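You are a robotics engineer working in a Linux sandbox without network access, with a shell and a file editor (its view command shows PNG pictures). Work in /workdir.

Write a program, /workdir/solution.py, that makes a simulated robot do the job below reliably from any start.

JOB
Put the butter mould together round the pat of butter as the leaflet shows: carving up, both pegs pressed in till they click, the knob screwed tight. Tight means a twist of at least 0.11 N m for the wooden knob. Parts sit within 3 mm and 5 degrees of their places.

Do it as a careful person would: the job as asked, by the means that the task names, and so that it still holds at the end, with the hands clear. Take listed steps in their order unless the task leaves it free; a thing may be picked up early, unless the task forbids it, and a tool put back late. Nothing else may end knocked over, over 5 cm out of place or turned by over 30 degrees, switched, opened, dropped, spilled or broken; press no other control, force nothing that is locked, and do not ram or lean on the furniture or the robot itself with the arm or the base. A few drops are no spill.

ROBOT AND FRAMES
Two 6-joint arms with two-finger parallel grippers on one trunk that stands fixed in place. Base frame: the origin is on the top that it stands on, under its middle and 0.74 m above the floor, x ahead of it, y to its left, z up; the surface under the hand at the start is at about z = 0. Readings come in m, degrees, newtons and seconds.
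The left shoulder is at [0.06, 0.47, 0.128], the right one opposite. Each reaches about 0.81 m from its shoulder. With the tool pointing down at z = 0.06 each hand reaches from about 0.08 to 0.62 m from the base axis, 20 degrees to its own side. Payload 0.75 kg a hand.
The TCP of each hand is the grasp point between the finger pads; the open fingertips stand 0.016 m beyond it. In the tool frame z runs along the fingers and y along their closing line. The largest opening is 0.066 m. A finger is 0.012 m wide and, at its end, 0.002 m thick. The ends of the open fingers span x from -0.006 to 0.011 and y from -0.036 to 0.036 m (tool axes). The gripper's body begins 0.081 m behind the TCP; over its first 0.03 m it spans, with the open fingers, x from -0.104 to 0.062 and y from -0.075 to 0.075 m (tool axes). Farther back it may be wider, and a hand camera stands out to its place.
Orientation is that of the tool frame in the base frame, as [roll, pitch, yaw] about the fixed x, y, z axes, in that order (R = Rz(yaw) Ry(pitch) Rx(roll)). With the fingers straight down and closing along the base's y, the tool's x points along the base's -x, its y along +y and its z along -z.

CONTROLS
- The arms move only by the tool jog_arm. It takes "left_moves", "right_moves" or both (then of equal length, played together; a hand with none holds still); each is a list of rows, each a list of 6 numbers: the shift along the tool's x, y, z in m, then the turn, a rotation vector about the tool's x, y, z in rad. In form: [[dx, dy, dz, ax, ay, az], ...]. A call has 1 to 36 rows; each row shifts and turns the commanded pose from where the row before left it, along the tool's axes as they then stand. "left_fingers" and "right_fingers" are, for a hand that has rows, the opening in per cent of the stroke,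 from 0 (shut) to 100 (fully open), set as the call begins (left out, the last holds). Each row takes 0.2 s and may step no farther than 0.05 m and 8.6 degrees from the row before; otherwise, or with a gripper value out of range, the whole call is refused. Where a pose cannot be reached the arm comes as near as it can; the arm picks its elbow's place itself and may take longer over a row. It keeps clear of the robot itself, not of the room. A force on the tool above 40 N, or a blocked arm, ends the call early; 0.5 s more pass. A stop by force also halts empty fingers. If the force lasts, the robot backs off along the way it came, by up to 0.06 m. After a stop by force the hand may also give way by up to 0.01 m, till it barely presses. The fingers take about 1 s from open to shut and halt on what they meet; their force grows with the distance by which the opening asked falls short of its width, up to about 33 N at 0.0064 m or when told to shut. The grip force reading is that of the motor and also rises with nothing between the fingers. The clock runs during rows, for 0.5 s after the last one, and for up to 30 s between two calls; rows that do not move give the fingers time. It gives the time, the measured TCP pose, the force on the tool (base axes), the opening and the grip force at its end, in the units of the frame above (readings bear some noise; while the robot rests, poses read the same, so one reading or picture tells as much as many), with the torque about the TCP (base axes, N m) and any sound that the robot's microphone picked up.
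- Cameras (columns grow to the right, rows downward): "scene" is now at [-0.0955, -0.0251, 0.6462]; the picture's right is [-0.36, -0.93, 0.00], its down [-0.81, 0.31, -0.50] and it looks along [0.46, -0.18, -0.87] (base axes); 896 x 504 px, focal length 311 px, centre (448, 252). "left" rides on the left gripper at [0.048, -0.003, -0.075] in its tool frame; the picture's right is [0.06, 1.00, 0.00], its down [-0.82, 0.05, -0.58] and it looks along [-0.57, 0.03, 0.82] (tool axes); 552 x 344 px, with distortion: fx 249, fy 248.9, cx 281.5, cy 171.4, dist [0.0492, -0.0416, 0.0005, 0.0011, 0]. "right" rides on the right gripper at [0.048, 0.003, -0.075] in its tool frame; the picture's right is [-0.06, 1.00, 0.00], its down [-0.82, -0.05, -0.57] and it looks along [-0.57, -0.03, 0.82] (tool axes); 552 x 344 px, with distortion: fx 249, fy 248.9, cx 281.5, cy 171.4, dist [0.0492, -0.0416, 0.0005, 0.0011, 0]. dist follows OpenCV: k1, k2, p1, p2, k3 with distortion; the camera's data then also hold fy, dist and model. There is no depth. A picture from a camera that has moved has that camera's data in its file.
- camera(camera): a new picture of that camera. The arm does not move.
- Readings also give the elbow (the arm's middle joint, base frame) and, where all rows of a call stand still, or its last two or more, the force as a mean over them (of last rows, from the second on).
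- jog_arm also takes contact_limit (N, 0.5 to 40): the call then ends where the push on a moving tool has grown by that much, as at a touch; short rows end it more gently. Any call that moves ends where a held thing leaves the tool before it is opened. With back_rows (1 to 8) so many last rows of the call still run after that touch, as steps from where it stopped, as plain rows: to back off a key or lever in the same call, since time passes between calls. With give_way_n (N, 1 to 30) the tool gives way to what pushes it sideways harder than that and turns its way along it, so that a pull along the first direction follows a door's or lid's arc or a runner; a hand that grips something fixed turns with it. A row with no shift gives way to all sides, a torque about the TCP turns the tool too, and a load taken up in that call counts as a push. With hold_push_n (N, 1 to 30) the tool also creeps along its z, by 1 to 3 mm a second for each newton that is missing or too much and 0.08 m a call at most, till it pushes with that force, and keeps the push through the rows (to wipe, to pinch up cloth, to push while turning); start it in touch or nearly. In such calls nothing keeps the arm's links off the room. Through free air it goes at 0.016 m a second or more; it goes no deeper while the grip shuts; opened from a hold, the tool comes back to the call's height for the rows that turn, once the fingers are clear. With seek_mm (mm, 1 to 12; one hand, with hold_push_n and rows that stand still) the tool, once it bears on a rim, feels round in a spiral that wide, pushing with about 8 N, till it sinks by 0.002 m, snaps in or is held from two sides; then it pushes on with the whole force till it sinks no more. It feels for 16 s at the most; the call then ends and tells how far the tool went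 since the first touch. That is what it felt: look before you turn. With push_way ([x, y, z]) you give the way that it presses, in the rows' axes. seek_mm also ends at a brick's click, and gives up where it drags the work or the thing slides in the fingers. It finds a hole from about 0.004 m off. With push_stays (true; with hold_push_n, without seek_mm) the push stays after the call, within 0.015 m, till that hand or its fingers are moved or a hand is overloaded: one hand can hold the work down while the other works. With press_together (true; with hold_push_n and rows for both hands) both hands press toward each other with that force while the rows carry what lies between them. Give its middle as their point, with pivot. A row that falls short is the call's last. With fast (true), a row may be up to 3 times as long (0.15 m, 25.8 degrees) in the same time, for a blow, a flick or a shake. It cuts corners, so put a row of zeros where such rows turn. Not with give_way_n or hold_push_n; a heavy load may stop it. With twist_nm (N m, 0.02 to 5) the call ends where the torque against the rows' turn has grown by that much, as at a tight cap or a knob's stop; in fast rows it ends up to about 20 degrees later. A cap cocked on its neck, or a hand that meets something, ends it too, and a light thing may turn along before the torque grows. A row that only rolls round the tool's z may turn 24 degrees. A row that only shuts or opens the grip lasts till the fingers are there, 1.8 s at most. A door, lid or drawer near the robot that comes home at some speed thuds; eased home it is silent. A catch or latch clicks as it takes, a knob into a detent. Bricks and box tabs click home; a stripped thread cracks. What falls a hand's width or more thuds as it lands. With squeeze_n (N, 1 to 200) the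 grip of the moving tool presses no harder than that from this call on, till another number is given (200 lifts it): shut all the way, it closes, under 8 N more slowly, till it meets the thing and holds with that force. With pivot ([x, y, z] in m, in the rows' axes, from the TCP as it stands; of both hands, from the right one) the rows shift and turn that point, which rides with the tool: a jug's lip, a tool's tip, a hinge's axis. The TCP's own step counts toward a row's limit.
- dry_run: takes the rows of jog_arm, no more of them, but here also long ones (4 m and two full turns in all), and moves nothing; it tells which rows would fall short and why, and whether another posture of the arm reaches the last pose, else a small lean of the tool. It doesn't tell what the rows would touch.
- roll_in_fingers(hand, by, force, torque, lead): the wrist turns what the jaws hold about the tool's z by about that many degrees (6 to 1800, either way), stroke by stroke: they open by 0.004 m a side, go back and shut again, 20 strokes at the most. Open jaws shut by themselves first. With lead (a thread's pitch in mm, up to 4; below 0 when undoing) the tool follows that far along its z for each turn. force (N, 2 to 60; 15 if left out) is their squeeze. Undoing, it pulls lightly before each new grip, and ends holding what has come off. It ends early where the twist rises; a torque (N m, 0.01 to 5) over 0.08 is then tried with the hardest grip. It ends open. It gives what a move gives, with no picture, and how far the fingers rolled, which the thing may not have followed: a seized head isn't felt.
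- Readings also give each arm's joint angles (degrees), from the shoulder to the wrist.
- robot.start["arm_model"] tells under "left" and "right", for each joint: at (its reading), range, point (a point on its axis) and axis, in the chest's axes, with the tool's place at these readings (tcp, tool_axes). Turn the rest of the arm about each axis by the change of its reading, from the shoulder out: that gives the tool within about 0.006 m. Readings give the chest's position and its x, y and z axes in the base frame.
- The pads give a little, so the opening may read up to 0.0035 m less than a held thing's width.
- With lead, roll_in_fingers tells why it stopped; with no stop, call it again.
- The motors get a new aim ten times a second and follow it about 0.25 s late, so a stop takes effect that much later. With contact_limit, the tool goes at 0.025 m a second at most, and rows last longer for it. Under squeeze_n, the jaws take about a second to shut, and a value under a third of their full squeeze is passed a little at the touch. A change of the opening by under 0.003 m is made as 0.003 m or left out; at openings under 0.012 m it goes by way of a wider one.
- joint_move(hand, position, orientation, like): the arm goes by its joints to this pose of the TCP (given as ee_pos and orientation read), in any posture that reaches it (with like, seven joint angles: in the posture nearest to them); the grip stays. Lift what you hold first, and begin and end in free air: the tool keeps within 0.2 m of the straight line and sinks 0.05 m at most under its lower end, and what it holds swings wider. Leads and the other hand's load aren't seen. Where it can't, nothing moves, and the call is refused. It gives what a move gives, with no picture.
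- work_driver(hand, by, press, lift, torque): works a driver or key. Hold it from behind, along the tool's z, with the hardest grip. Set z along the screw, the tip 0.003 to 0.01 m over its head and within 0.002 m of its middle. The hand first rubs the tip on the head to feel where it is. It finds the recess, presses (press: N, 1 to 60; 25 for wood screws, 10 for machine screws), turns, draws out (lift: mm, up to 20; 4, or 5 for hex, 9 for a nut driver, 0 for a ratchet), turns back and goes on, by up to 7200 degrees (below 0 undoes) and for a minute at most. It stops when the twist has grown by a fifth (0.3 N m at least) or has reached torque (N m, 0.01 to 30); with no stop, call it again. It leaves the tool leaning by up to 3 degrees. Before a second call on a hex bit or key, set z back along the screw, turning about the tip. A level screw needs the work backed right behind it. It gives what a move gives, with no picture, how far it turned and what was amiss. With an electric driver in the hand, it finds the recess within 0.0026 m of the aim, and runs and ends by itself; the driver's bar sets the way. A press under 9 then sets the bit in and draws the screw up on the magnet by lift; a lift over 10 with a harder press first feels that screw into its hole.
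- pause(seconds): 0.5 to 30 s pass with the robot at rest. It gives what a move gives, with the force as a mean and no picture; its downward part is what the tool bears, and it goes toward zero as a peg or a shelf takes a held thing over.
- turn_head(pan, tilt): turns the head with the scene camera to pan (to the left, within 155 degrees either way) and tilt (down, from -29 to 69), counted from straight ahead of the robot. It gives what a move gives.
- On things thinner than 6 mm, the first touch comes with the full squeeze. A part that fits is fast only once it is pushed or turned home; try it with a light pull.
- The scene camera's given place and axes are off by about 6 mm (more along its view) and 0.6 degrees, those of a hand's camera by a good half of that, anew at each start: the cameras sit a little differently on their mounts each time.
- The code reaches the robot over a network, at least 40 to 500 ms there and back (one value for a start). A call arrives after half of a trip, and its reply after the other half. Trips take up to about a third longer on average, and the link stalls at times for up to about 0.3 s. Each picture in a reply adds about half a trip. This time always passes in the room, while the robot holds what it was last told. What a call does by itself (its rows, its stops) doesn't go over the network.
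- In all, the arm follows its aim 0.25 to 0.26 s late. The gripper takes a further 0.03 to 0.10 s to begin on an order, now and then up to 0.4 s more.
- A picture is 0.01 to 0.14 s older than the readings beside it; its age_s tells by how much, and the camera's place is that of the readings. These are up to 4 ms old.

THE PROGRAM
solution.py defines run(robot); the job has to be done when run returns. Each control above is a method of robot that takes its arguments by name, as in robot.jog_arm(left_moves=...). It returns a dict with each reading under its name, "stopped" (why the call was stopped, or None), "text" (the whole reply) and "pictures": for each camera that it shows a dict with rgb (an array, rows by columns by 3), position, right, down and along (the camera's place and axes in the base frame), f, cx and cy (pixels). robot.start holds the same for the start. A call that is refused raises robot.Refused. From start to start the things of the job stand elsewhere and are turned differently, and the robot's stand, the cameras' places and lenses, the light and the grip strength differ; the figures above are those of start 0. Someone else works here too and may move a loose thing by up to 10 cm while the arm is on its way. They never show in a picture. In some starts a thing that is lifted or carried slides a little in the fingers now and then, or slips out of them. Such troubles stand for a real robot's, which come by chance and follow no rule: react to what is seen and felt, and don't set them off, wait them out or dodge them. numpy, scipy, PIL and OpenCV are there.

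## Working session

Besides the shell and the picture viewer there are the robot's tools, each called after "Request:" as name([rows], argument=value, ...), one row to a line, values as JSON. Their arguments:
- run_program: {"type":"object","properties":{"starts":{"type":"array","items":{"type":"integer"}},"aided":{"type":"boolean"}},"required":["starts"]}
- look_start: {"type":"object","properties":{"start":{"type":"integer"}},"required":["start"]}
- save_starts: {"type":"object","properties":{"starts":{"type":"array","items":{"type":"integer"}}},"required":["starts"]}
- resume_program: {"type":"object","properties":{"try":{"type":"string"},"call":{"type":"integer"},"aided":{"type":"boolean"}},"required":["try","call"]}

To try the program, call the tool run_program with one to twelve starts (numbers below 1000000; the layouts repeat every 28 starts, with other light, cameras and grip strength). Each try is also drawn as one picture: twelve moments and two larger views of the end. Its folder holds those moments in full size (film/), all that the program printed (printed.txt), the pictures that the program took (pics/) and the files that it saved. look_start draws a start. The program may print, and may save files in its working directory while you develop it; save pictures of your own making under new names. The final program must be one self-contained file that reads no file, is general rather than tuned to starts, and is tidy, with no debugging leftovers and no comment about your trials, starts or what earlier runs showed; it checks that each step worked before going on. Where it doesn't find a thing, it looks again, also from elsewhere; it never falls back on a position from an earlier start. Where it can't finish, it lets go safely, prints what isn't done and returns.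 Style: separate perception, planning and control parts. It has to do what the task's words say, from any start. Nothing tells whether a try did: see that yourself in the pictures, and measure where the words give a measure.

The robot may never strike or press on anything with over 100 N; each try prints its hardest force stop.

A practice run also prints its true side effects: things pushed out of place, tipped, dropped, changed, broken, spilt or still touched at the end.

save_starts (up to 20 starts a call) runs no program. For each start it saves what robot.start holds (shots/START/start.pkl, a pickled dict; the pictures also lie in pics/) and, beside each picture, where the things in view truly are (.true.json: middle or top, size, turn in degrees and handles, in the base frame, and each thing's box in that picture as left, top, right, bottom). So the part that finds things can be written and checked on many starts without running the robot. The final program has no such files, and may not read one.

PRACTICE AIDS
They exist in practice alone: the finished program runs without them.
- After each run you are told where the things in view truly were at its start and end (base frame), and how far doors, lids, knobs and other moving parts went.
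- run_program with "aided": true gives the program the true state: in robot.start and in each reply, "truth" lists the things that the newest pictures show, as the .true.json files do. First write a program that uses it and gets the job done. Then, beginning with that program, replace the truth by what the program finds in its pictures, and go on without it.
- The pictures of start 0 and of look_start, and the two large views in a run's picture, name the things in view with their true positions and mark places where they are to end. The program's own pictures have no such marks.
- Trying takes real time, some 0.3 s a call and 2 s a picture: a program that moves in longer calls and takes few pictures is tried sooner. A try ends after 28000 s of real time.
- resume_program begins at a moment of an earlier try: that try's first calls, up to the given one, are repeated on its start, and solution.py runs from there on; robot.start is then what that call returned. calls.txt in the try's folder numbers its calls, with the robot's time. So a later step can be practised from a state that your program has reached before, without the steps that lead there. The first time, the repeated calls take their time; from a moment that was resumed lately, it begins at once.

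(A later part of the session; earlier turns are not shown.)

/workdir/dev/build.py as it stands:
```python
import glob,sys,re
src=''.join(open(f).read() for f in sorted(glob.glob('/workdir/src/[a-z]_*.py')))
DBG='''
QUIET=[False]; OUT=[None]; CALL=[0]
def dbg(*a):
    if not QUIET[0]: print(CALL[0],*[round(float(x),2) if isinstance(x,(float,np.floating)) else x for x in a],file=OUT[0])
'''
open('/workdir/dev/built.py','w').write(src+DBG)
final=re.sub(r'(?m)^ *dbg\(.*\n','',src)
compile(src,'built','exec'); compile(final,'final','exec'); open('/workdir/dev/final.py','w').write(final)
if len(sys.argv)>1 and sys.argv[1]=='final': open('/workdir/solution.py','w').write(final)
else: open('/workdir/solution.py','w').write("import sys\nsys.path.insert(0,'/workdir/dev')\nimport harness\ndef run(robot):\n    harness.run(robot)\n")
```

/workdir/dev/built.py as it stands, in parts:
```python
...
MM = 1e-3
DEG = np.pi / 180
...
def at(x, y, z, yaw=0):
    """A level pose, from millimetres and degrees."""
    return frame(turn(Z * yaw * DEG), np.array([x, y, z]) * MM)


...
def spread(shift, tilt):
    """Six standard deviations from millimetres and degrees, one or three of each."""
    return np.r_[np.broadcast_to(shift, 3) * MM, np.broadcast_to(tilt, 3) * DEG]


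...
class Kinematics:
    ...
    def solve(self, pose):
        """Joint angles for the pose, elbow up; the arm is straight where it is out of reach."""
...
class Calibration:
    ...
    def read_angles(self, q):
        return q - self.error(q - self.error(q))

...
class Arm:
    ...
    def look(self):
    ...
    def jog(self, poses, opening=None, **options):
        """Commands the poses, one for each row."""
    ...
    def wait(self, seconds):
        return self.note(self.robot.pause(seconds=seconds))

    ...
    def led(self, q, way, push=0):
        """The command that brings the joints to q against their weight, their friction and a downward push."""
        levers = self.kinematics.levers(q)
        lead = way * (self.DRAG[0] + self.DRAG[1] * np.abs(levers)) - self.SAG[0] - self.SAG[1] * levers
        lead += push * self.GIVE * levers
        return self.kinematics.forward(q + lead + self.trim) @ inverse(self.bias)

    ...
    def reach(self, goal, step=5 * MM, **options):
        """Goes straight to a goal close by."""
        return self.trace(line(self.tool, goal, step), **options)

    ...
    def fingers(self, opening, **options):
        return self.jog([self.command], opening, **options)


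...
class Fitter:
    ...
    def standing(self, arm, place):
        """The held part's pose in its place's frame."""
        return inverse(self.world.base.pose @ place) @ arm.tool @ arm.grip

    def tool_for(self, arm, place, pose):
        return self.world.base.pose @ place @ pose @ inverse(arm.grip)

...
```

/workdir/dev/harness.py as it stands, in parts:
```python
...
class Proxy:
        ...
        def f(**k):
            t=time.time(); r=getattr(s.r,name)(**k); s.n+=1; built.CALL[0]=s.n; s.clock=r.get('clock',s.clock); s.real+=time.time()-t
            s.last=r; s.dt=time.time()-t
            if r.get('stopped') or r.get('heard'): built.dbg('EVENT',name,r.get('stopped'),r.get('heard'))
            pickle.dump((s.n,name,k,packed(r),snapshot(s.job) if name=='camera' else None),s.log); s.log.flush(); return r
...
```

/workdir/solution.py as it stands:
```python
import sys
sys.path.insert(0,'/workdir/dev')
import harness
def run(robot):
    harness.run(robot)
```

Request:
resume_program(try="041_start29", call=567)

```text
start 29: the program ran to its end; ended at 1521 s after 40 calls; force stops 0; side effects: mould knob is still touched; picture: runs/042_start29/film.png
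truly, at the start (base frame, m): butter mould base middle [0.265, -0.01, 0.022], turned -90.0 degrees; carved print block middle [0.188, 0.228, 0.018], turned -118.0 degrees; butter pat middle [0.33, 0.19, 0.034], turned -90.0 degrees; grooved side board middle [0.373, -0.245, 0.052], turned -90.0 degrees; grooved side board middle [0.437, -0.245, 0.052], turned -90.0 degrees; end board middle [0.245, -0.171, 0.043], turned -90.0 degrees; end board middle [0.245, -0.219, 0.043], turned -90.0 degrees; clamp yoke middle [0.149, -0.163, 0.017], turned 167.0 degrees; clamp yoke middle [0.176, -0.302, 0.029], turned -177.0 degrees; press plate middle [0.43, 0.19, 0.022], turned -90.0 degrees; locking peg middle [0.415, 0.018, 0.06], turned -90.0 degrees; locking peg middle [0.415, -0.038, 0.06], turned -90.0 degrees; wooden knob middle [0.432, 0.296, 0.028], turned -85.0 degrees; work board middle [0.33, -0.01, 0.024], turned -90.0 degrees; butter mould leaflet middle [0.595, 0.26, 0.133], turned -90.0 degrees
truly, at the end (base frame, m): butter mould base middle [0.264, -0.008, 0.022], turned -90.0 degrees; carved print block middle [0.264, -0.009, 0.034], turned -90.0 degrees; grooved side board middle [0.228, -0.008, 0.058], turned -91.0 degrees; grooved side board middle [0.3, -0.009, 0.058], turned 89.0 degrees; end board middle [0.264, 0.046, 0.063], turned 89.0 degrees; end board middle [0.264, -0.063, 0.063], turned -91.0 degrees; clamp yoke middle [0.263, -0.081, 0.083], turned 89.0 degrees; clamp yoke middle [0.265, 0.065, 0.083], turned 89.0 degrees; press plate middle [0.264, -0.008, 0.092], turned -91.0 degrees; locking peg middle [0.264, 0.065, 0.068], turned -80.0 degrees; locking peg middle [0.263, -0.081, 0.068], turned -99.0 degrees; wooden knob middle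 [0.264, -0.008, 0.112], turned 45.0 degrees; work board middle [0.33, -0.01, 0.024], turned -90.0 degrees; butter mould leaflet middle [0.595, 0.26, 0.133], turned -90.0 degrees
ck 0 571
shut h 5.6 j6 -148.8 Mz -0.03 op 0.0311 G 4.8  
-50 h 5.7 j6 -49.3 Mz 0.06 op 0.0311 G 5.0  
50 h 7.8 j6 50.8 Mz 0.01 op 0.0311 G 5.2  
150 h 6.6 j6 151.1 Mz 0.05 op 0.0311 G 4.9  
ck 1 579
shut h 5.8 j6 -148.7 Mz -0.02 op 0.031 G 8.3  
-50 h 5.5 j6 -48.9 Mz 0.01 op 0.031 G 8.7  
50 h 5.9 j6 51.0 Mz 0.03 op 0.031 G 8.3  
150 h 6.6 j6 150.9 Mz 0.04 op 0.031 G 8.7  
ck 2 587
shut h 4.4 j6 -148.6 Mz -0.03 op 0.0311 G 7.7  
-50 h 4.4 j6 -48.9 Mz 0.06 op 0.0311 G 7.8  
50 h 6.2 j6 51.3 Mz 0.04 op 0.0311 G 7.7  
150 h 6.0 j6 150.9 Mz -0.04 op 0.0311 G 7.5  
ck 3 595
shut h 2.6 j6 -148.7 Mz 0.03 op 0.031 G 8.3  
-50 h 2.8 j6 -48.9 Mz 0.03 op 0.031 G 8.5  
50 h 3.4 j6 51.0 Mz 0.07 op 0.031 G 8.7  
150 h 3.6 j6 151.1 Mz 0.05 op 0.031 G 8.3  
ck 4 603
shut h 1.9 j6 -148.5 Mz 0.0 op 0.031 G 8.4  
-50 h 3.3 j6 -123.3 Mz -0.03 op 0.031 G 7.8 stopped in row 6 (left hand): the torque grew by the amount  
stopped in row 6 (left hand): the torque grew by the amount asked; the commanded pose is now the measured one
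wait h 3.4 j6 -123.3 Mz 0.02 op 0.031 G 7.7  
[last call 607 real 120]
```

```bash
cd /workdir && cat > dev/exp.py <<'E'
from built import *
import built,harness,time,pickle
from harness import save
S=spread(1,1)
RESUME=('042_start29','s4')
def main(job):
    a,b=job.arms; f=job.fitter; place=job.place
    def truth(r):
        return [(t['name'][:6],round(t['centre'][2]*1000,1),t['yaw']) for t in r.get('truth',[]) if t['name'] in('wooden knob','press plate','butter mould base')]
    def show(t,r=None): 
        r=r or job.robot.last; print(t,'h %.1f'%(f.standing(a,place)[2,3]*1000),'j6 %.1f'%(a.kinematics.solve(a.read)[5]/DEG),'Mz',r['left_moment'][2],'G',r['left_grasp_force'],(r['stopped'] or '')[:60],r.get('heard') or '',truth(r))
    a.reach(f.tool_for(a,place,at(0,0,-1,150)),2*MM)
    a.fingers(0,squeeze_n=8); b.look(); print([t for t in job.robot.last['truth'] if t['name']=='wooden knob']); show('shut')
    y0=-150
    for y1 in list(range(-140,-90,5))+[-80,-60,-30]:
        qs=[a.calibration.read_angles(a.kinematics.solve(f.tool_for(a,place,at(0,0,-1,-y)))) for y in np.linspace(y0,y1,max(2,(y1-y0)//3))[1:]]; y0=y1
        r=a.jog([a.led(q,np.eye(6)[5],2) for q in qs]); show(y1,r)
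    b.look(); show('end',a.wait(1))
E
python dev/build.py
```

```text
(no output)
```

Request:
resume_program(try="042_start29", call=603, aided=true)

```text
start 29: the program ran to its end; ended at 1518 s after 3 calls; force stops 0; side effects: mould knob is still touched; picture: runs/043_start29/film.png
truly, at the start (base frame, m): butter mould base middle [0.265, -0.01, 0.022], turned -90.0 degrees; carved print block middle [0.188, 0.228, 0.018], turned -118.0 degrees; butter pat middle [0.33, 0.19, 0.034], turned -90.0 degrees; grooved side board middle [0.373, -0.245, 0.052], turned -90.0 degrees; grooved side board middle [0.437, -0.245, 0.052], turned -90.0 degrees; end board middle [0.245, -0.171, 0.043], turned -90.0 degrees; end board middle [0.245, -0.219, 0.043], turned -90.0 degrees; clamp yoke middle [0.149, -0.163, 0.017], turned 167.0 degrees; clamp yoke middle [0.176, -0.302, 0.029], turned -177.0 degrees; press plate middle [0.43, 0.19, 0.022], turned -90.0 degrees; locking peg middle [0.415, 0.018, 0.06], turned -90.0 degrees; locking peg middle [0.415, -0.038, 0.06], turned -90.0 degrees; wooden knob middle [0.432, 0.296, 0.028], turned -85.0 degrees; work board middle [0.33, -0.01, 0.024], turned -90.0 degrees; butter mould leaflet middle [0.595, 0.26, 0.133], turned -90.0 degrees
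truly, at the end (base frame, m): butter mould base middle [0.264, -0.008, 0.022], turned -90.0 degrees; butter pat middle [0.265, -0.008, 0.06], turned -90.0 degrees; grooved side board middle [0.228, -0.008, 0.058], turned -91.0 degrees; grooved side board middle [0.3, -0.009, 0.058], turned 89.0 degrees; end board middle [0.264, 0.046, 0.063], turned 89.0 degrees; end board middle [0.264, -0.063, 0.063], turned -91.0 degrees; clamp yoke middle [0.263, -0.081, 0.083], turned 89.0 degrees; clamp yoke middle [0.265, 0.065, 0.083], turned 89.0 degrees; press plate middle [0.264, -0.009, 0.09], turned -91.0 degrees; locking peg middle [0.264, 0.065, 0.068], turned -80.0 degrees; locking peg middle [0.263, -0.081, 0.068], turned -99.0 degrees; wooden knob middle [0.264, -0.009, 0.11], turned 67.0 degrees; work board middle [0.33, -0.01, 0.024], turned -90.0 degrees; butter mould leaflet middle [0.595, 0.26, 0.133], turned -90.0 degrees
[{'name': 'wooden knob', 'centre': [0.264, -0.009, 0.11], 'size': [0.032, 0.032, 0.032], 'yaw': 67.0, 'tilt': 0, 'foot_top_z': [0.094, 0.126]}]
EXC KeyError('left_moment') ['show:11']
[last call 606 real 2]
```

```bash
cd /workdir && sed -i "s/a.fingers(0,squeeze_n=8); b.look(); print.*$/a.fingers(0,squeeze_n=8); show('shut')/" dev/exp.py
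```

```text
(no output)
```

Request:
resume_program(try="042_start29", call=603, aided=true)

```text
start 29: the program ran to its end; ended at 1538 s after 17 calls; force stops 0; side effects: mould knob is still touched; picture: runs/044_start29/film.png
truly, at the start (base frame, m): butter mould base middle [0.265, -0.01, 0.022], turned -90.0 degrees; carved print block middle [0.188, 0.228, 0.018], turned -118.0 degrees; butter pat middle [0.33, 0.19, 0.034], turned -90.0 degrees; grooved side board middle [0.373, -0.245, 0.052], turned -90.0 degrees; grooved side board middle [0.437, -0.245, 0.052], turned -90.0 degrees; end board middle [0.245, -0.171, 0.043], turned -90.0 degrees; end board middle [0.245, -0.219, 0.043], turned -90.0 degrees; clamp yoke middle [0.149, -0.163, 0.017], turned 167.0 degrees; clamp yoke middle [0.176, -0.302, 0.029], turned -177.0 degrees; press plate middle [0.43, 0.19, 0.022], turned -90.0 degrees; locking peg middle [0.415, 0.018, 0.06], turned -90.0 degrees; locking peg middle [0.415, -0.038, 0.06], turned -90.0 degrees; wooden knob middle [0.432, 0.296, 0.028], turned -85.0 degrees; work board middle [0.33, -0.01, 0.024], turned -90.0 degrees; butter mould leaflet middle [0.595, 0.26, 0.133], turned -90.0 degrees
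truly, at the end (base frame, m): butter mould base middle [0.264, -0.008, 0.022], turned -90.0 degrees; grooved side board middle [0.228, -0.008, 0.058], turned -91.0 degrees; grooved side board middle [0.3, -0.009, 0.058], turned 89.0 degrees; end board middle [0.264, 0.046, 0.063], turned 89.0 degrees; end board middle [0.264, -0.062, 0.063], turned -91.0 degrees; clamp yoke middle [0.263, -0.081, 0.083], turned 89.0 degrees; clamp yoke middle [0.265, 0.065, 0.083], turned 89.0 degrees; press plate middle [0.264, -0.008, 0.09], turned -92.0 degrees; locking peg middle [0.264, 0.065, 0.068], turned -80.0 degrees; locking peg middle [0.263, -0.081, 0.068], turned -99.0 degrees; wooden knob middle [0.264, -0.008, 0.11], turned 34.0 degrees; work board middle [0.33, -0.01, 0.024], turned -90.0 degrees; butter mould leaflet middle [0.595, 0.26, 0.133], turned -90.0 degrees
shut h 2.4 j6 -148.5 Mz -0.01 G 7.7   [('butter', 22.0, -90.0), ('press ', 90.0, -91.0), ('wooden', 110.0, 67.0)]
-140 h 2.3 j6 -138.9 Mz 0.07 G 7.5   [('butter', 22.0, -90.0), ('press ', 90.0, -92.0), ('wooden', 110.0, 57.0)]
-135 h 2.1 j6 -134.2 Mz 0.13 G 8.0   [('butter', 22.0, -90.0), ('press ', 90.0, -92.0), ('wooden', 110.0, 53.0)]
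-130 h 2.2 j6 -129.3 Mz 0.19 G 8.0   [('butter', 22.0, -90.0), ('press ', 90.0, -92.0), ('wooden', 110.0, 48.0)]
-125 h 1.9 j6 -124.6 Mz 0.19 G 7.9   [('butter', 22.0, -90.0), ('press ', 90.0, -92.0), ('wooden', 110.0, 45.0)]
-120 h 2.0 j6 -119.6 Mz 0.17 G 8.2   [('butter', 22.0, -90.0), ('press ', 90.0, -92.0), ('wooden', 110.0, 42.0)]
-115 h 1.4 j6 -114.4 Mz 0.14 G 8.9   [('butter', 22.0, -90.0), ('press ', 90.0, -92.0), ('wooden', 110.0, 40.0)]
-110 h 1.5 j6 -109.7 Mz 0.21 G 8.9   [('butter', 22.0, -90.0), ('press ', 90.0, -92.0), ('wooden', 110.0, 40.0)]
-105 h 1.4 j6 -104.6 Mz 0.15 G 9.0   [('butter', 22.0, -90.0), ('press ', 90.0, -92.0), ('wooden', 110.0, 40.0)]
-100 h 1.4 j6 -99.4 Mz 0.08 G 8.5   [('butter', 22.0, -90.0), ('press ', 90.0, -92.0), ('wooden', 110.0, 40.0)]
-95 h 1.5 j6 -94.8 Mz 0.15 G 8.2   [('butter', 22.0, -90.0), ('press ', 90.0, -92.0), ('wooden', 110.0, 39.0)]
-80 h 1.4 j6 -79.3 Mz 0.11 G 9.0   [('butter', 22.0, -90.0), ('press ', 90.0, -92.0), ('wooden', 110.0, 37.0)]
-60 h 1.1 j6 -59.6 Mz 0.19 G 8.9   [('butter', 22.0, -90.0), ('press ', 90.0, -92.0), ('wooden', 110.0, 35.0)]
-30 h 1.2 j6 -29.1 Mz 0.1 G 8.1   [('butter', 22.0, -90.0), ('press ', 90.0, -92.0), ('wooden', 110.0, 34.0)]
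end h 1.1 j6 -29.0 Mz 0.09 G 8.0   [('butter', 22.0, -90.0), ('press ', 90.0, -92.0), ('wooden', 110.0, 34.0)]
[last call 620 real 27]
```

```bash
cd /workdir && cat > dev/exp.py <<'E'
from built import *
import built,harness,time,pickle
from harness import save
S=spread(1,1)
RESUME=('042_start29','s4')
def main(job):
    a,b=job.arms; f=job.fitter; place=job.place
    def truth(r):
        return [t['yaw'] for t in r.get('truth',[]) if t['name'] in('wooden knob','butter mould base')]
    def show(t,r=None): 
        r=r or job.robot.last; print(t,'Mz',r['left_moment'][2],'G',r['left_grasp_force'],(r['stopped'] or '')[:60],r.get('heard') or '',truth(r),end=' | ')
    a.reach(f.tool_for(a,place,at(0,0,-1,150)),2*MM)
    y0=-150
    for sq in (10,13,17,200):
        a.fingers(0.04); a.fingers(0,squeeze_n=sq); print('\nsq',sq)
        for y1 in range(y0+7,y0+71,7):
            qs=[a.calibration.read_angles(a.kinematics.solve(f.tool_for(a,place,at(0,0,-1,-y)))) for y in np.linspace(y0,y1,3)[1:]]; y0=y1
            r=a.jog([a.led(q,np.eye(6)[5],2) for q in qs]); show(y1,r)
    b.look(); show('end',a.wait(1))
E
```

```text
(no output)
```

Request:
resume_program(try="042_start29", call=603, aided=true)

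```text
start 29: the program ran to its end; ended at 1584 s after 51 calls; force stops 0; side effects: mould knob is still touched; picture: runs/045_start29/film.png
truly, at the start (base frame, m): butter mould base middle [0.265, -0.01, 0.022], turned -90.0 degrees; carved print block middle [0.188, 0.228, 0.018], turned -118.0 degrees; butter pat middle [0.33, 0.19, 0.034], turned -90.0 degrees; grooved side board middle [0.373, -0.245, 0.052], turned -90.0 degrees; grooved side board middle [0.437, -0.245, 0.052], turned -90.0 degrees; end board middle [0.245, -0.171, 0.043], turned -90.0 degrees; end board middle [0.245, -0.219, 0.043], turned -90.0 degrees; clamp yoke middle [0.149, -0.163, 0.017], turned 167.0 degrees; clamp yoke middle [0.176, -0.302, 0.029], turned -177.0 degrees; press plate middle [0.43, 0.19, 0.022], turned -90.0 degrees; locking peg middle [0.415, 0.018, 0.06], turned -90.0 degrees; locking peg middle [0.415, -0.038, 0.06], turned -90.0 degrees; wooden knob middle [0.432, 0.296, 0.028], turned -85.0 degrees; work board middle [0.33, -0.01, 0.024], turned -90.0 degrees; butter mould leaflet middle [0.595, 0.26, 0.133], turned -90.0 degrees
truly, at the end (base frame, m): butter mould base middle [0.264, -0.008, 0.022], turned -91.0 degrees; butter pat middle [0.264, -0.008, 0.06], turned -91.0 degrees; grooved side board middle [0.227, -0.007, 0.058], turned -91.0 degrees; grooved side board middle [0.299, -0.008, 0.058], turned 89.0 degrees; end board middle [0.264, 0.047, 0.063], turned 89.0 degrees; end board middle [0.262, -0.062, 0.063], turned -91.0 degrees; clamp yoke middle [0.261, -0.081, 0.083], turned 89.0 degrees; clamp yoke middle [0.264, 0.066, 0.083], turned 89.0 degrees; press plate middle [0.261, -0.006, 0.091], turned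 -91.0 degrees; locking peg middle [0.265, 0.066, 0.068], turned -81.0 degrees; locking peg middle [0.262, -0.081, 0.068], turned -100.0 degrees; wooden knob middle [0.261, -0.006, 0.111], turned 32.0 degrees; work board middle [0.33, -0.01, 0.024], turned -90.0 degrees; butter mould leaflet middle [0.595, 0.26, 0.133], turned -90.0 degrees

sq 10
-143 Mz 0.04 G 7.7   [-90.0, 60.0] | -136 Mz 0.11 G 7.6   [-90.0, 53.0] | -129 Mz 0.13 G 7.9   [-90.0, 47.0] | -122 Mz 0.15 G 8.3   [-90.0, 44.0] | -115 Mz 0.2 G 8.4   [-90.0, 39.0] | -108 Mz 0.17 G 9.1   [-90.0, 38.0] | -101 Mz 0.08 G 8.0   [-90.0, 38.0] | -94 Mz 0.22 G 8.5   [-90.0, 38.0] | -87 Mz 0.17 G 8.4   [-90.0, 37.0] | -80 Mz 0.14 G 8.3   [-90.0, 37.0] | 
sq 13
-73 Mz 0.17 G 11.7   [-90.0, 37.0] | -66 Mz 0.23 G 11.1   [-90.0, 33.0] | -59 Mz 0.26 G 11.8   [-90.0, 31.0] | -52 Mz 0.18 G 12.6   [-90.0, 31.0] | -45 Mz 0.17 G 11.7   [-90.0, 31.0] | -38 Mz 0.26 G 11.5   [-90.0, 31.0] | -31 Mz 0.2 G 12.0   [-90.0, 31.0] | -24 Mz 0.18 G 11.7   [-90.0, 31.0] | -17 Mz 0.26 G 11.5   [-90.0, 31.0] | -10 Mz 0.22 G 11.8   [-90.0, 31.0] | 
sq 17
-3 Mz 0.24 G 15.9   [-90.0, 31.0] | 4 Mz 0.28 G 15.6   [-90.0, 31.0] | 11 Mz 0.29 G 16.7   [-90.0, 31.0] | 18 Mz 0.24 G 14.8   [-90.0, 31.0] | 25 Mz 0.33 G 15.4   [-90.0, 31.0] | 32 Mz 0.29 G 15.9   [-90.0, 30.0] | 39 Mz 0.26 G 15.8   [-90.0, 30.0] | 46 Mz 0.24 G 15.1   [-90.0, 31.0] | 53 Mz 0.38 G 15.2   [-90.0, 30.0] | 60 Mz 0.27 G 15.7   [-90.0, 30.0] | 
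sq 200
67 Mz 0.32 G 33.3   [-90.0, 30.0] | 74 Mz 0.63 G 32.9   [-90.0, 30.0] | 81 Mz 0.49 G 32.9   [-90.0, 30.0] | 88 Mz 0.27 G 32.8   [-90.0, 30.0] | 95 Mz 0.49 G 33.1   [-90.0, 30.0] | 102 Mz 0.54 G 32.7   [-91.0, 30.0] | 109 Mz 0.33 G 33.1   [-91.0, 30.0] | 116 Mz 0.48 G 32.8   [-91.0, 30.0] | 123 Mz 0.25 G 32.8   [-91.0, 31.0] | 130 Mz 0.26 G 33.2   [-91.0, 32.0] | end Mz 0.26 G 33.4   [-91.0, 32.0] | [last call 654 real 75]
```

```bash
cd /workdir && wc -l src/*.py && cat src/a_geometry.py src/b_models.py
```

```text
   185 src/a_geometry.py
   243 src/b_models.py
   393 src/c_perception.py
   134 src/d_world.py
   139 src/e_observer.py
   472 src/f_planning.py
   156 src/g_arm.py
   303 src/h_job.py
  2025 total
"""Assembles the butter mould with two arms, as its leaflet shows.

The file has five parts: geometry, the models of the things, perception,
planning, and control. Poses are 4 x 4 matrices in the base frame, in metres.
"""
import copy
import functools
import itertools

import cv2
import numpy as np
from scipy.optimize import least_squares, linprog
from scipy.spatial import cKDTree
from scipy.spatial.transform import Rotation

# ======================================================================
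# Geometry
# ======================================================================

MM = 1e-3
DEG = np.pi / 180
EYE = np.eye(3)
X, Y, Z = EYE


class Trouble(Exception):
    """A step that did not work out."""


def turn(vector):
    return Rotation.from_rotvec(vector).as_matrix()


def turn_vector(rotation):
    return Rotation.from_matrix(rotation).as_rotvec()


def frame(rotation=EYE, position=(0, 0, 0)):
    pose = np.eye(4)
    pose[:3, :3], pose[:3, 3] = rotation, position
    return pose


def at(x, y, z, yaw=0):
    """A level pose, from millimetres and degrees."""
    return frame(turn(Z * yaw * DEG), np.array([x, y, z]) * MM)


def inverse(pose):
    return frame(pose[:3, :3].T, -pose[:3, :3].T @ pose[:3, 3])


def carry(pose, points):
    """Points of a frame as its parent sees them; poses may come in a stack."""
    return points @ np.swapaxes(pose[..., :3, :3], -1, -2) + pose[..., None, :3, 3]


def nudged(pose, change):
    """The pose shifted and turned about its own origin, along its parent's axes."""
    return frame(turn(change[3:]) @ pose[:3, :3], pose[:3, 3] + change[:3])


def shifted(pose, shift):
    return frame(pose[:3, :3], pose[:3, 3] + shift)


def difference(pose, other):
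    """The change by which `nudged` takes `other` to `pose`."""
    return np.r_[pose[:3, 3] - other[:3, 3], turn_vector(pose[:3, :3] @ other[:3, :3].T)]


def lever(arm):
    """Turns a change of a pose into the change of a pose that is fixed to it, so far off."""
    return np.block([[EYE, np.cross(arm, EYE)], [0 * EYE, EYE]])


def apart(pose, other):
    change = difference(pose, other)
    return np.linalg.norm(change[:3]), np.linalg.norm(change[3:])


def line(start, end, step, twist=None):
    """Evenly spaced poses after `start` and up to `end`."""
    count = int(max(np.divide(apart(end, start), [step, twist or step / MM * 0.4 * DEG]))) + 1
    return [nudged(start, difference(end, start) * (k + 1) / count) for k in range(count)]


def unit(vectors):
    return vectors / (np.linalg.norm(vectors, axis=-1, keepdims=True) + 1e-12)


def span(reach, step):
    count = int(round(reach / step))
    return np.arange(-count, count + 1) * step


def spread(shift, tilt):
    """Six standard deviations from millimetres and degrees, one or three of each."""
    return np.r_[np.broadcast_to(shift, 3) * MM, np.broadcast_to(tilt, 3) * DEG]


def box(x0, x1, y0, y1, z0, z1):
    """Lower and upper corner of a box, from millimetres."""
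    return np.sort(np.array([[x0, y0, z0], [x1, y1, z1]], float), axis=0) * MM


def box_distance(points, boxes):
    """Signed distance from each point to the nearest of the boxes."""
    excess = np.abs(points[..., None, :] - boxes.mean(1)) - (boxes[:, 1] - boxes[:, 0]) / 2
    outside = np.sqrt((np.maximum(excess, 0) ** 2).sum(-1))
    return (outside + np.minimum(excess.max(-1), 0)).min(-1)


def box_points(bounds, step):
    """Points that cover the faces of a box."""
    axes = [np.linspace(low, high, 1 + int(np.ceil((high - low) / step))) for low, high in bounds.T]
    points = np.array(list(itertools.product(*axes)))
    return points[(np.isclose(points, bounds[0]) | np.isclose(points, bounds[1])).any(1)]


def behind(points, eye, boxes):
    """Which points the boxes hide from the eye."""
    ray = eye - points
    ray[np.abs(ray) < 1e-12] = 1e-12
    first = (boxes[:, 0] + 0.05 * MM - points[:, None]) / ray[:, None]
    second = (boxes[:, 1] - 0.05 * MM - points[:, None]) / ray[:, None]
    enter, leave = np.minimum(first, second).max(2), np.maximum(first, second).min(2)
    return ((leave > np.maximum(enter, 0)) & (enter < 1)).any(1)


class Kinematics:
    """One arm's chain of six joints; the angles carry the right arm's signs."""

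    UPPER_ARM = np.array([0.05955, 0, 0.3])
    FOREARM, HAND = 0.3, 0.1998
    BEND = np.arctan2(UPPER_ARM[0], UPPER_ARM[2])
    LOW = np.array([-100, -100, 22, -150, 8, -170]) * DEG
    HIGH = np.array([100, 68, 170, 150, 123, 170]) * DEG

    def __init__(self, shoulder):
        self.shoulder = np.array(shoulder, float)

    @staticmethod
    def about_z(angle):
        c, s = np.cos(angle), np.sin(angle)
        return np.array([[c, -s, 0], [s, c, 0], [0, 0, 1]])

    @staticmethod
    def about_y(angle):
        c, s = np.cos(angle), np.sin(angle)
        return np.array([[c, 0, s], [0, 1, 0], [-s, 0, c]])

    def chain(self, q):
        """The elbow's place, the wrist's place and the tool's pose."""
        upper = self.about_z(q[0]) @ self.about_y(q[1])
        fore = upper @ self.about_y(q[2])
        tool = fore @ self.about_z(q[3]) @ self.about_y(q[4]) @ self.about_z(q[5])
        elbow = self.shoulder + upper @ self.UPPER_ARM
        wrist = elbow + fore[:, 2] * self.FOREARM
        return elbow, wrist, frame(tool, wrist + tool[:, 2] * self.HAND)

    def forward(self, q):
        return self.chain(q)[2]

    def solve(self, pose):
        """Joint angles for the pose, elbow up; the arm is straight where it is out of reach."""
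        wrist = pose[:3, 3] - pose[:3, 2] * self.HAND - self.shoulder
        upper, fore = np.linalg.norm(self.UPPER_ARM), self.FOREARM
        bend = np.arccos(np.clip((wrist @ wrist - upper ** 2 - fore ** 2) / (2 * upper * fore), -1, 1))
        waist = np.arctan2(wrist[1], wrist[0])
        shoulder = (np.arctan2(np.hypot(wrist[0], wrist[1]), wrist[2]) - self.BEND
                    - np.arctan2(fore * np.sin(bend), upper + fore * np.cos(bend)))
        elbow = bend + self.BEND
        rest = (self.about_z(waist) @ self.about_y(shoulder + elbow)).T @ pose[:3, :3]
        return np.array([waist, shoulder, elbow, np.arctan2(rest[1, 2], rest[0, 2]),
                         np.arccos(np.clip(rest[2, 2], -1, 1)), np.arctan2(rest[2, 1], -rest[2, 0])])

    def levers(self, q):
        """How far the tool sinks for each radian that a joint turns."""
        height = self.forward(q)[2, 3]
        return np.array([height - self.forward(q + 1e-4 * step)[2, 3] for step in np.eye(6)]) / 1e-4

    def within_limits(self, q):
        return bool(np.all(q > self.LOW) and np.all(q < self.HIGH))


# ======================================================================
# Models of the things (millimetres; a part's origin is the middle of its top)
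# ======================================================================


class Solid:
    """Boxes that hide what lies behind them and are in the way."""

    def __init__(self, boxes):
        self.boxes = np.array(boxes)
        self.bounds = np.array([self.boxes[:, 0].min(0), self.boxes[:, 1].max(0)])


class Shape(Solid):
    """A solid of boxes less boxes, or a turned profile, with the edges that pictures show.

    Marks are thin lines that help to find the shape but not to measure it; their edge numbers are negative.
    """

    def __init__(self, add=(), cut=(), circles=(), lines=(), marks=(), profile=None, rounding=0):
        self.rounding = rounding * MM
        self.profile = None if profile is None else np.array(profile, float) * MM
        segments = [np.array(line, float) * MM for line in lines]
        circles = [np.array(circle, float) * MM for circle in circles]
        if profile is None:
            boxes, edges = self.carve(add, cut)
            segments += [edge - np.sign(edge - boxes[0].mean(0)) * self.rounding for edge in edges]
        else:
            pairs = zip(profile, profile[1:])
            boxes = [box(-r, r, -r, r, z0, z1) for (r0, z0), (r1, z1) in pairs for r in [0.42 * (r0 + r1)]
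                     if z0 > z1]
            circles += [np.array([0, 0, z, r]) for r, z in self.profile]
        pieces = [self.along_line(*segment) for segment in segments]
        pieces += [self.along_circle(*circle) for circle in circles]
        marks = [self.along_line(*np.array(mark, float) * MM) for mark in marks]
        self.points, self.tangents, edge = self.joined(marks + pieces)
        self.edge = edge - len(marks)
        super().__init__(boxes)
        self.skin = np.concatenate([box_points(b, 8 * MM) for b in self.boxes])
        self.core = np.concatenate([0.6 * box_points(b, 12 * MM) + 0.4 * b.mean(0) for b in self.boxes])

    @staticmethod
    def carve(add, cut):
        """Boxes that fill the solid, and its edges."""
        corners = np.array(list(add) + list(cut))
        grid = [np.unique(corners[:, :, axis].round(7)) for axis in range(3)]
        middles = np.stack(np.meshgrid(*[(g[1:] + g[:-1]) / 2 for g in grid], indexing="ij"), -1)
        full = np.zeros(middles.shape[:3], bool)
        for boxes, value in ((add, True), (cut, False)):
            for low, high in boxes:
                full[np.all((middles > low) & (middles < high), -1)] = value
        edges = []
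        for axis in range(3):
            i, j = [other for other in range(3) if other != axis]
            cells = np.pad(full, 1).astype(int).transpose(i, j, axis)
            sharp = (cells[1:, 1:] + cells[:-1, 1:] + cells[1:, :-1] + cells[:-1, :-1]) % 2
            for a, b in zip(*np.nonzero(sharp.any(2))):
                for ends in np.nonzero(np.diff(sharp[a, b]))[0].reshape(-1, 2):
                    edge = np.zeros((2, 3))
                    edge[:, i], edge[:, j], edge[:, axis] = grid[i][a], grid[j][b], grid[axis][ends]
                    edges.append(edge)
        boxes, left = [], full.copy()
        while left.any():
            low = np.array(np.unravel_index(np.argmax(left), left.shape))
            high = low + 1
            for axis, step in enumerate(np.eye(3, dtype=int)):
                while high[axis] < full.shape[axis] and full[tuple(map(slice, low, high + step))].all():
                    high = high + step
                while low[axis] > 0 and full[tuple(map(slice, low - step, high))].all():
                    low = low - step
            left[tuple(map(slice, low, high))] = False
            boxes.append([[grid[axis][corner[axis]] for axis in range(3)] for corner in (low, high)])
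        return np.array(boxes), edges

    @staticmethod
    def along_line(start, end):
        length = np.linalg.norm(end - start)
        count = int(np.clip(length / (1.5 * MM), 1, 45))
        margin = min(0.5, 0.7 * MM / length)
        share = margin + (1 - 2 * margin) * (np.arange(count) + 0.5) / count
        return start + (end - start) * share[:, None], np.tile(unit(end - start), (count, 1))

    @staticmethod
    def along_circle(x, y, z, radius):
        angle = np.linspace(0, 2 * np.pi, int(np.clip(radius * 4 / MM, 12, 40)), endpoint=False)
        cos, sin, zero = np.cos(angle), np.sin(angle), 0 * angle
        return [x, y, z] + radius * np.c_[cos, sin, zero], np.c_[-sin, cos, zero]

    @staticmethod
    def joined(pieces):
        edge = np.concatenate([[k] * len(points) for k, (points, _) in enumerate(pieces)])
        return np.concatenate([p for p, _ in pieces]), np.concatenate([t for _, t in pieces]), edge

    def outline(self, eye):
        """The edge points that the shape itself leaves in sight, their tangents and edge numbers."""
        points, tangents, edge = self.points, self.tangents, self.edge
        if self.profile is not None:
            points, tangents, edge, seen = self.turned_outline(eye)
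        elif self.rounding:
            outward = np.sign(points - self.bounds.mean(0)) * (1 - np.abs(tangents))
            normal = unit(np.cross(tangents, eye - points))
            normal *= np.sign((normal * outward).sum(1))[:, None]
            points, seen = points + normal * self.rounding, (normal * outward > -1e-6).all(1)
        else:
            seen = ~behind(points, eye, self.boxes)
        return points[seen], tangents[seen], edge[seen]

    def turned_outline(self, eye):
        """The top's rim, and the line along which the smooth surface turns away from the eye."""
        (radii, heights), points = self.profile.T, self.points
        slopes = np.diff(np.r_[[[0, 0]], self.profile, [[0, heights[-1]]]], axis=0)
        outward = (unit(points[:, :2]) * (eye - points)[:, :2]).sum(1)
        facing = [slopes[k, 0] * (eye - points)[:, 2] > slopes[k, 1] * outward for k in (self.edge, self.edge + 1)]
        keep = (facing[0] != facing[1]) | (self.edge == 0)
        points, tangents, edge = points[keep], self.tangents[keep], np.minimum(self.edge[keep], 1)
        bearing, distance = np.arctan2(eye[1], eye[0]), np.hypot(eye[0], eye[1]) + 1e-9
        for (r0, z0), (r1, z1) in zip(self.profile, self.profile[1:]):
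            cos = (r0 + (r1 - r0) / (z1 - z0 - 1e-9) * (eye[2] - z0)) / distance
            for side in (1, -1) if abs(cos) < 1 else ():
                out = turn(Z * (bearing + side * np.arccos(cos))) @ X
                more, along = self.along_line(out * r0 + Z * z0, out * r1 + Z * z1)
                points, tangents = np.r_[points, more], np.r_[tangents, side * along]
                edge = np.r_[edge, [1] * len(more)]
        probe = points + unit(eye - points) * np.geomspace(0.5 * MM, 0.11, 40)[:, None, None]
        radius = np.interp(-probe[..., 2], -heights, radii, left=0, right=0)
        return points, tangents, edge, ~(np.hypot(probe[..., 0], probe[..., 1]) < radius - 0.03 * MM).any(0)


class Group(Solid):
    """Shapes that stand square to one another, as one shape."""

    def __init__(self, members):
        self.members = members
        super().__init__([np.sort(carry(pose, b), axis=0) for shape, pose in members for b in shape.boxes])
        self.core = np.concatenate([carry(pose, shape.core) for shape, pose in members])

    def outline(self, eye):
        pieces = []
        for k, (shape, pose) in enumerate(self.members):
            points, tangents, edge = shape.outline(carry(inverse(pose), eye[None])[0])
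            pieces.append((carry(pose, points), tangents @ pose[:3, :3].T, np.where(edge < 0, edge, edge + 1000 * k)))
        points, tangents, edge = map(np.concatenate, zip(*pieces))
        seen = ~behind(points, eye, self.boxes)
        return points[seen], tangents[seen], edge[seen]


def both_ends(*boxes):
    return [b for one in boxes for b in (one, np.sort(one * [-1, 1, 1], axis=0))]


def both_sides(*boxes):
    return [b for one in boxes for b in (one, np.sort(one * [1, -1, 1], axis=0))]


BOARD_TOP, BASE_TOP = 12 * MM, 32 * MM
SHAPES = {
    "base": Shape([box(-105, 105, -60, 60, -20, 0)],
                  [box(-49.9, 49.9, -29.9, 29.9, -4, 1)] + both_sides(box(-30.4, 30.4, 31.6, 40.4, -12, 1)),
                  circles=[(73, 0, 0, 4.3), (-73, 0, 0, 4.3)]),
    "block": Shape([box(-49.5, 49.5, -29.5, 29.5, -12, 0)], circles=[(0, 0, 0, 5.2)],
                   marks=[[(-41, y, 0), (41, y, 0)] for y in (-23.9, 23.9)]
                   + [[(x, -20, 0), (x, 20, 0)] for x in (-44.4, 44.4)]),
    "butter": Shape([box(-47, 47, -27, 27, -40, 0)], rounding=4.2),
    "side": Shape([box(-90, 90, -6, 6, -62, 0), box(-30, 30, -4, 4, -72, -62)],
                  both_ends(box(49.6, 58.6, 1, 7, -63, 1), box(64.6, 81.5, -7, 7, -8, 1))),
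    "end": Shape([box(-4, 4, -34.5, 34.5, -62, 0)]),
    "yoke": Shape([box(-8, 8, -53, 53, -34, 0)], [box(-9, 9, -43, 43, -35, -14)], circles=[(0, 0, 0, 4.6)]),
    "peg": Shape(profile=[(5, 0), (9, -4), (9, -15), (4, -15), (4, -92.5), (3.4, -94.6), (2, -96), (0.1, -96.5)]),
    "plate": Shape([box(-49, 49, -29, 29, -12, 0)]),
    "knob": Shape(profile=[(12, 0), (16, -5), (15.1, -17.7), (10.2, -23), (9.8, -32)]),
    "board": Shape([box(-155, 155, -420, 420, -12, 0), box(23, 127, -280, -190, 0, 14),
                    box(-127, -43, -223, -147, 0, 16), box(69, 101, -50, 50, 0, 34.5)]),
}

# What else is in the way: the leaflet (in the work board's frame), the table, the camera's pole and the arms' feet.
LEAFLET = Solid([box(0, 20, -235, 235, 0, 300)]), at(165, 272, -12) @ frame(turn(Y * 28 * DEG))
TABLE = Solid([box(-500, 1200, -1200, 1200, -500, 0)]), np.eye(4)
STANDS = Solid([box(-50, 65, -55, 55, 0, 30), box(-60, 40, -35, 35, 0, 200), box(-90, 15, -35, 35, 0, 400)]
               + both_sides(box(-150, 110, 365, 575, 0, 22), box(0, 170, 420, 530, 0, 22),
                            box(-20, 140, 392, 548, 0, 170))), np.eye(4)

FOREARM = Solid([box(-30, 330, -35, 35, -35, 35)])

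# Log red over green, log blue over green and log green, each against the work board's.
RED_WOOD, PALE_WOOD, DARK_WOOD = (1.35, -1.16, -0.3), (0.69, -0.69, 1.1), (1.1, -0.7, -1.4)
COLOURS = {"base": RED_WOOD, "plate": RED_WOOD, "butter": (0.52, -1.44, 1.5), "yoke": DARK_WOOD,
           "knob": DARK_WOOD, "block": PALE_WOOD, "side": PALE_WOOD, "end": PALE_WOOD, "peg": PALE_WOOD}

# Where the racks hold their parts, in the work board's frame.
RACKED = {"side": [at(43, -235, 76, -90), at(107, -235, 76, -90)],
          "end": [at(-85, -161, 62, -90), at(-85, -209, 62, -90)],
          "peg": [at(85, 28, 96.5), at(85, -28, 96.5)]}

# Where the parts belong, in the base's frame, and the turns that leave each part as it is.
SEATS = {"block": [at(0, 0, 8)], "butter": [at(0, 0, 48)], "side": [at(0, -36, 62), at(0, 36, 62, 180)],
         "end": [at(54.1, 0, 62), at(-54.1, 0, 62)], "yoke": [at(73, 0, 68), at(-73, 0, 68)],
         "peg": [at(73, 0, 83.5), at(-73, 0, 83.5)], "plate": [at(0, 0, 60)], "knob": [at(0, 0, 92)]}
ROUND = [at(0, 0, 0, yaw) for yaw in range(0, 360, 20)]
ALIKE = {kind: {"side": ROUND[:1], "peg": ROUND, "knob": ROUND}.get(kind, ROUND[::9]) for kind in SEATS}

# The ways in which a loose part may lie.
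ON_X_FACE, ON_Y_FACE = turn(Y * 90 * DEG), turn(X * 90 * DEG)
LYING = {"yoke": [EYE, ON_X_FACE], "side": [ON_Y_FACE, ON_Y_FACE.T], "end": [ON_X_FACE], "peg": [ON_X_FACE]}

FULL_OPENING = 0.066

# The edges of a finger that its camera sees, from the finger's inner face.
FINGER_TIP, FINGER_HEEL = np.array([9.13, 0.23, 17.19]) * MM, np.array([-0.82, -0.25, 15.99]) * MM
FINGER_INNER, FINGER_OUTER = np.array([-21.35, 5.53, -40]) * MM, np.array([15.18, 15.58, -15]) * MM
FINGER_END, PADS = np.array([4, 0, 16.5]) * MM, np.array([4, 0, 11.5]) * MM


def on_finger(points, side, opening):
    return points * [1, side, 1] + Y * side * opening / 2


def finger_shape(opening):
    lines = [(FINGER_TIP, FINGER_HEEL), (FINGER_HEEL, FINGER_INNER), (FINGER_TIP, FINGER_OUTER)]
    return Shape([box(-1, 1, -1, 1, -301, -300)],
                 lines=[on_finger(np.array(line), side, opening) / MM for line in lines for side in (1, -1)])


@functools.lru_cache(None)
def hand_model(opening):
    """The hand as a shape, and points on it with the room that each of them needs."""
    levels = np.array([17, 14, 10, 5, 0, -8, -18, -30, -42, -56, -74.0])
    back = np.interp(-levels, [-17, 42, 56, 74], [-1, -33, -33, -22])
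    front = np.interp(-levels, [-17, 42, 56, 74], [9.5, 26, 26, 22])
    inner = opening / MM / 2 + np.interp(-levels, [-10, 42], [0, 4])
    outer = opening / MM / 2 + np.interp(-levels, [-17, 42], [2, 29])
    finger = np.array([(x, side * y, z) for z, x0, x1, y0, y1 in zip(levels, back, front, inner, outer)
                       for x in np.linspace(x0, x1, 5) for y in (y0, y1) for side in (1, -1)]) * MM
    body = [box(-28, 28, -76, 76, -106, -74), box(35, 63, -13, 13, -88, -62),
            box(-110, -28, -23, 23, -137, -82), box(-35, 35, -38, 38, -225, -106)]
    points = np.concatenate([finger] + [box_points(b, 14 * MM) for b in body])
    slabs = both_sides(*[box(back[k + 1], front[k + 1], inner[k], outer[k + 1], levels[k + 1], levels[k])
                         for k in range(len(levels) - 1)])
    return Solid(np.array(slabs + body)), points, np.interp(-points[:, 2], [-0.005, 0.07], [0, 0.007])


def hand_at(tool, opening):
    return hand_model(round(opening, 3))[0], tool
```

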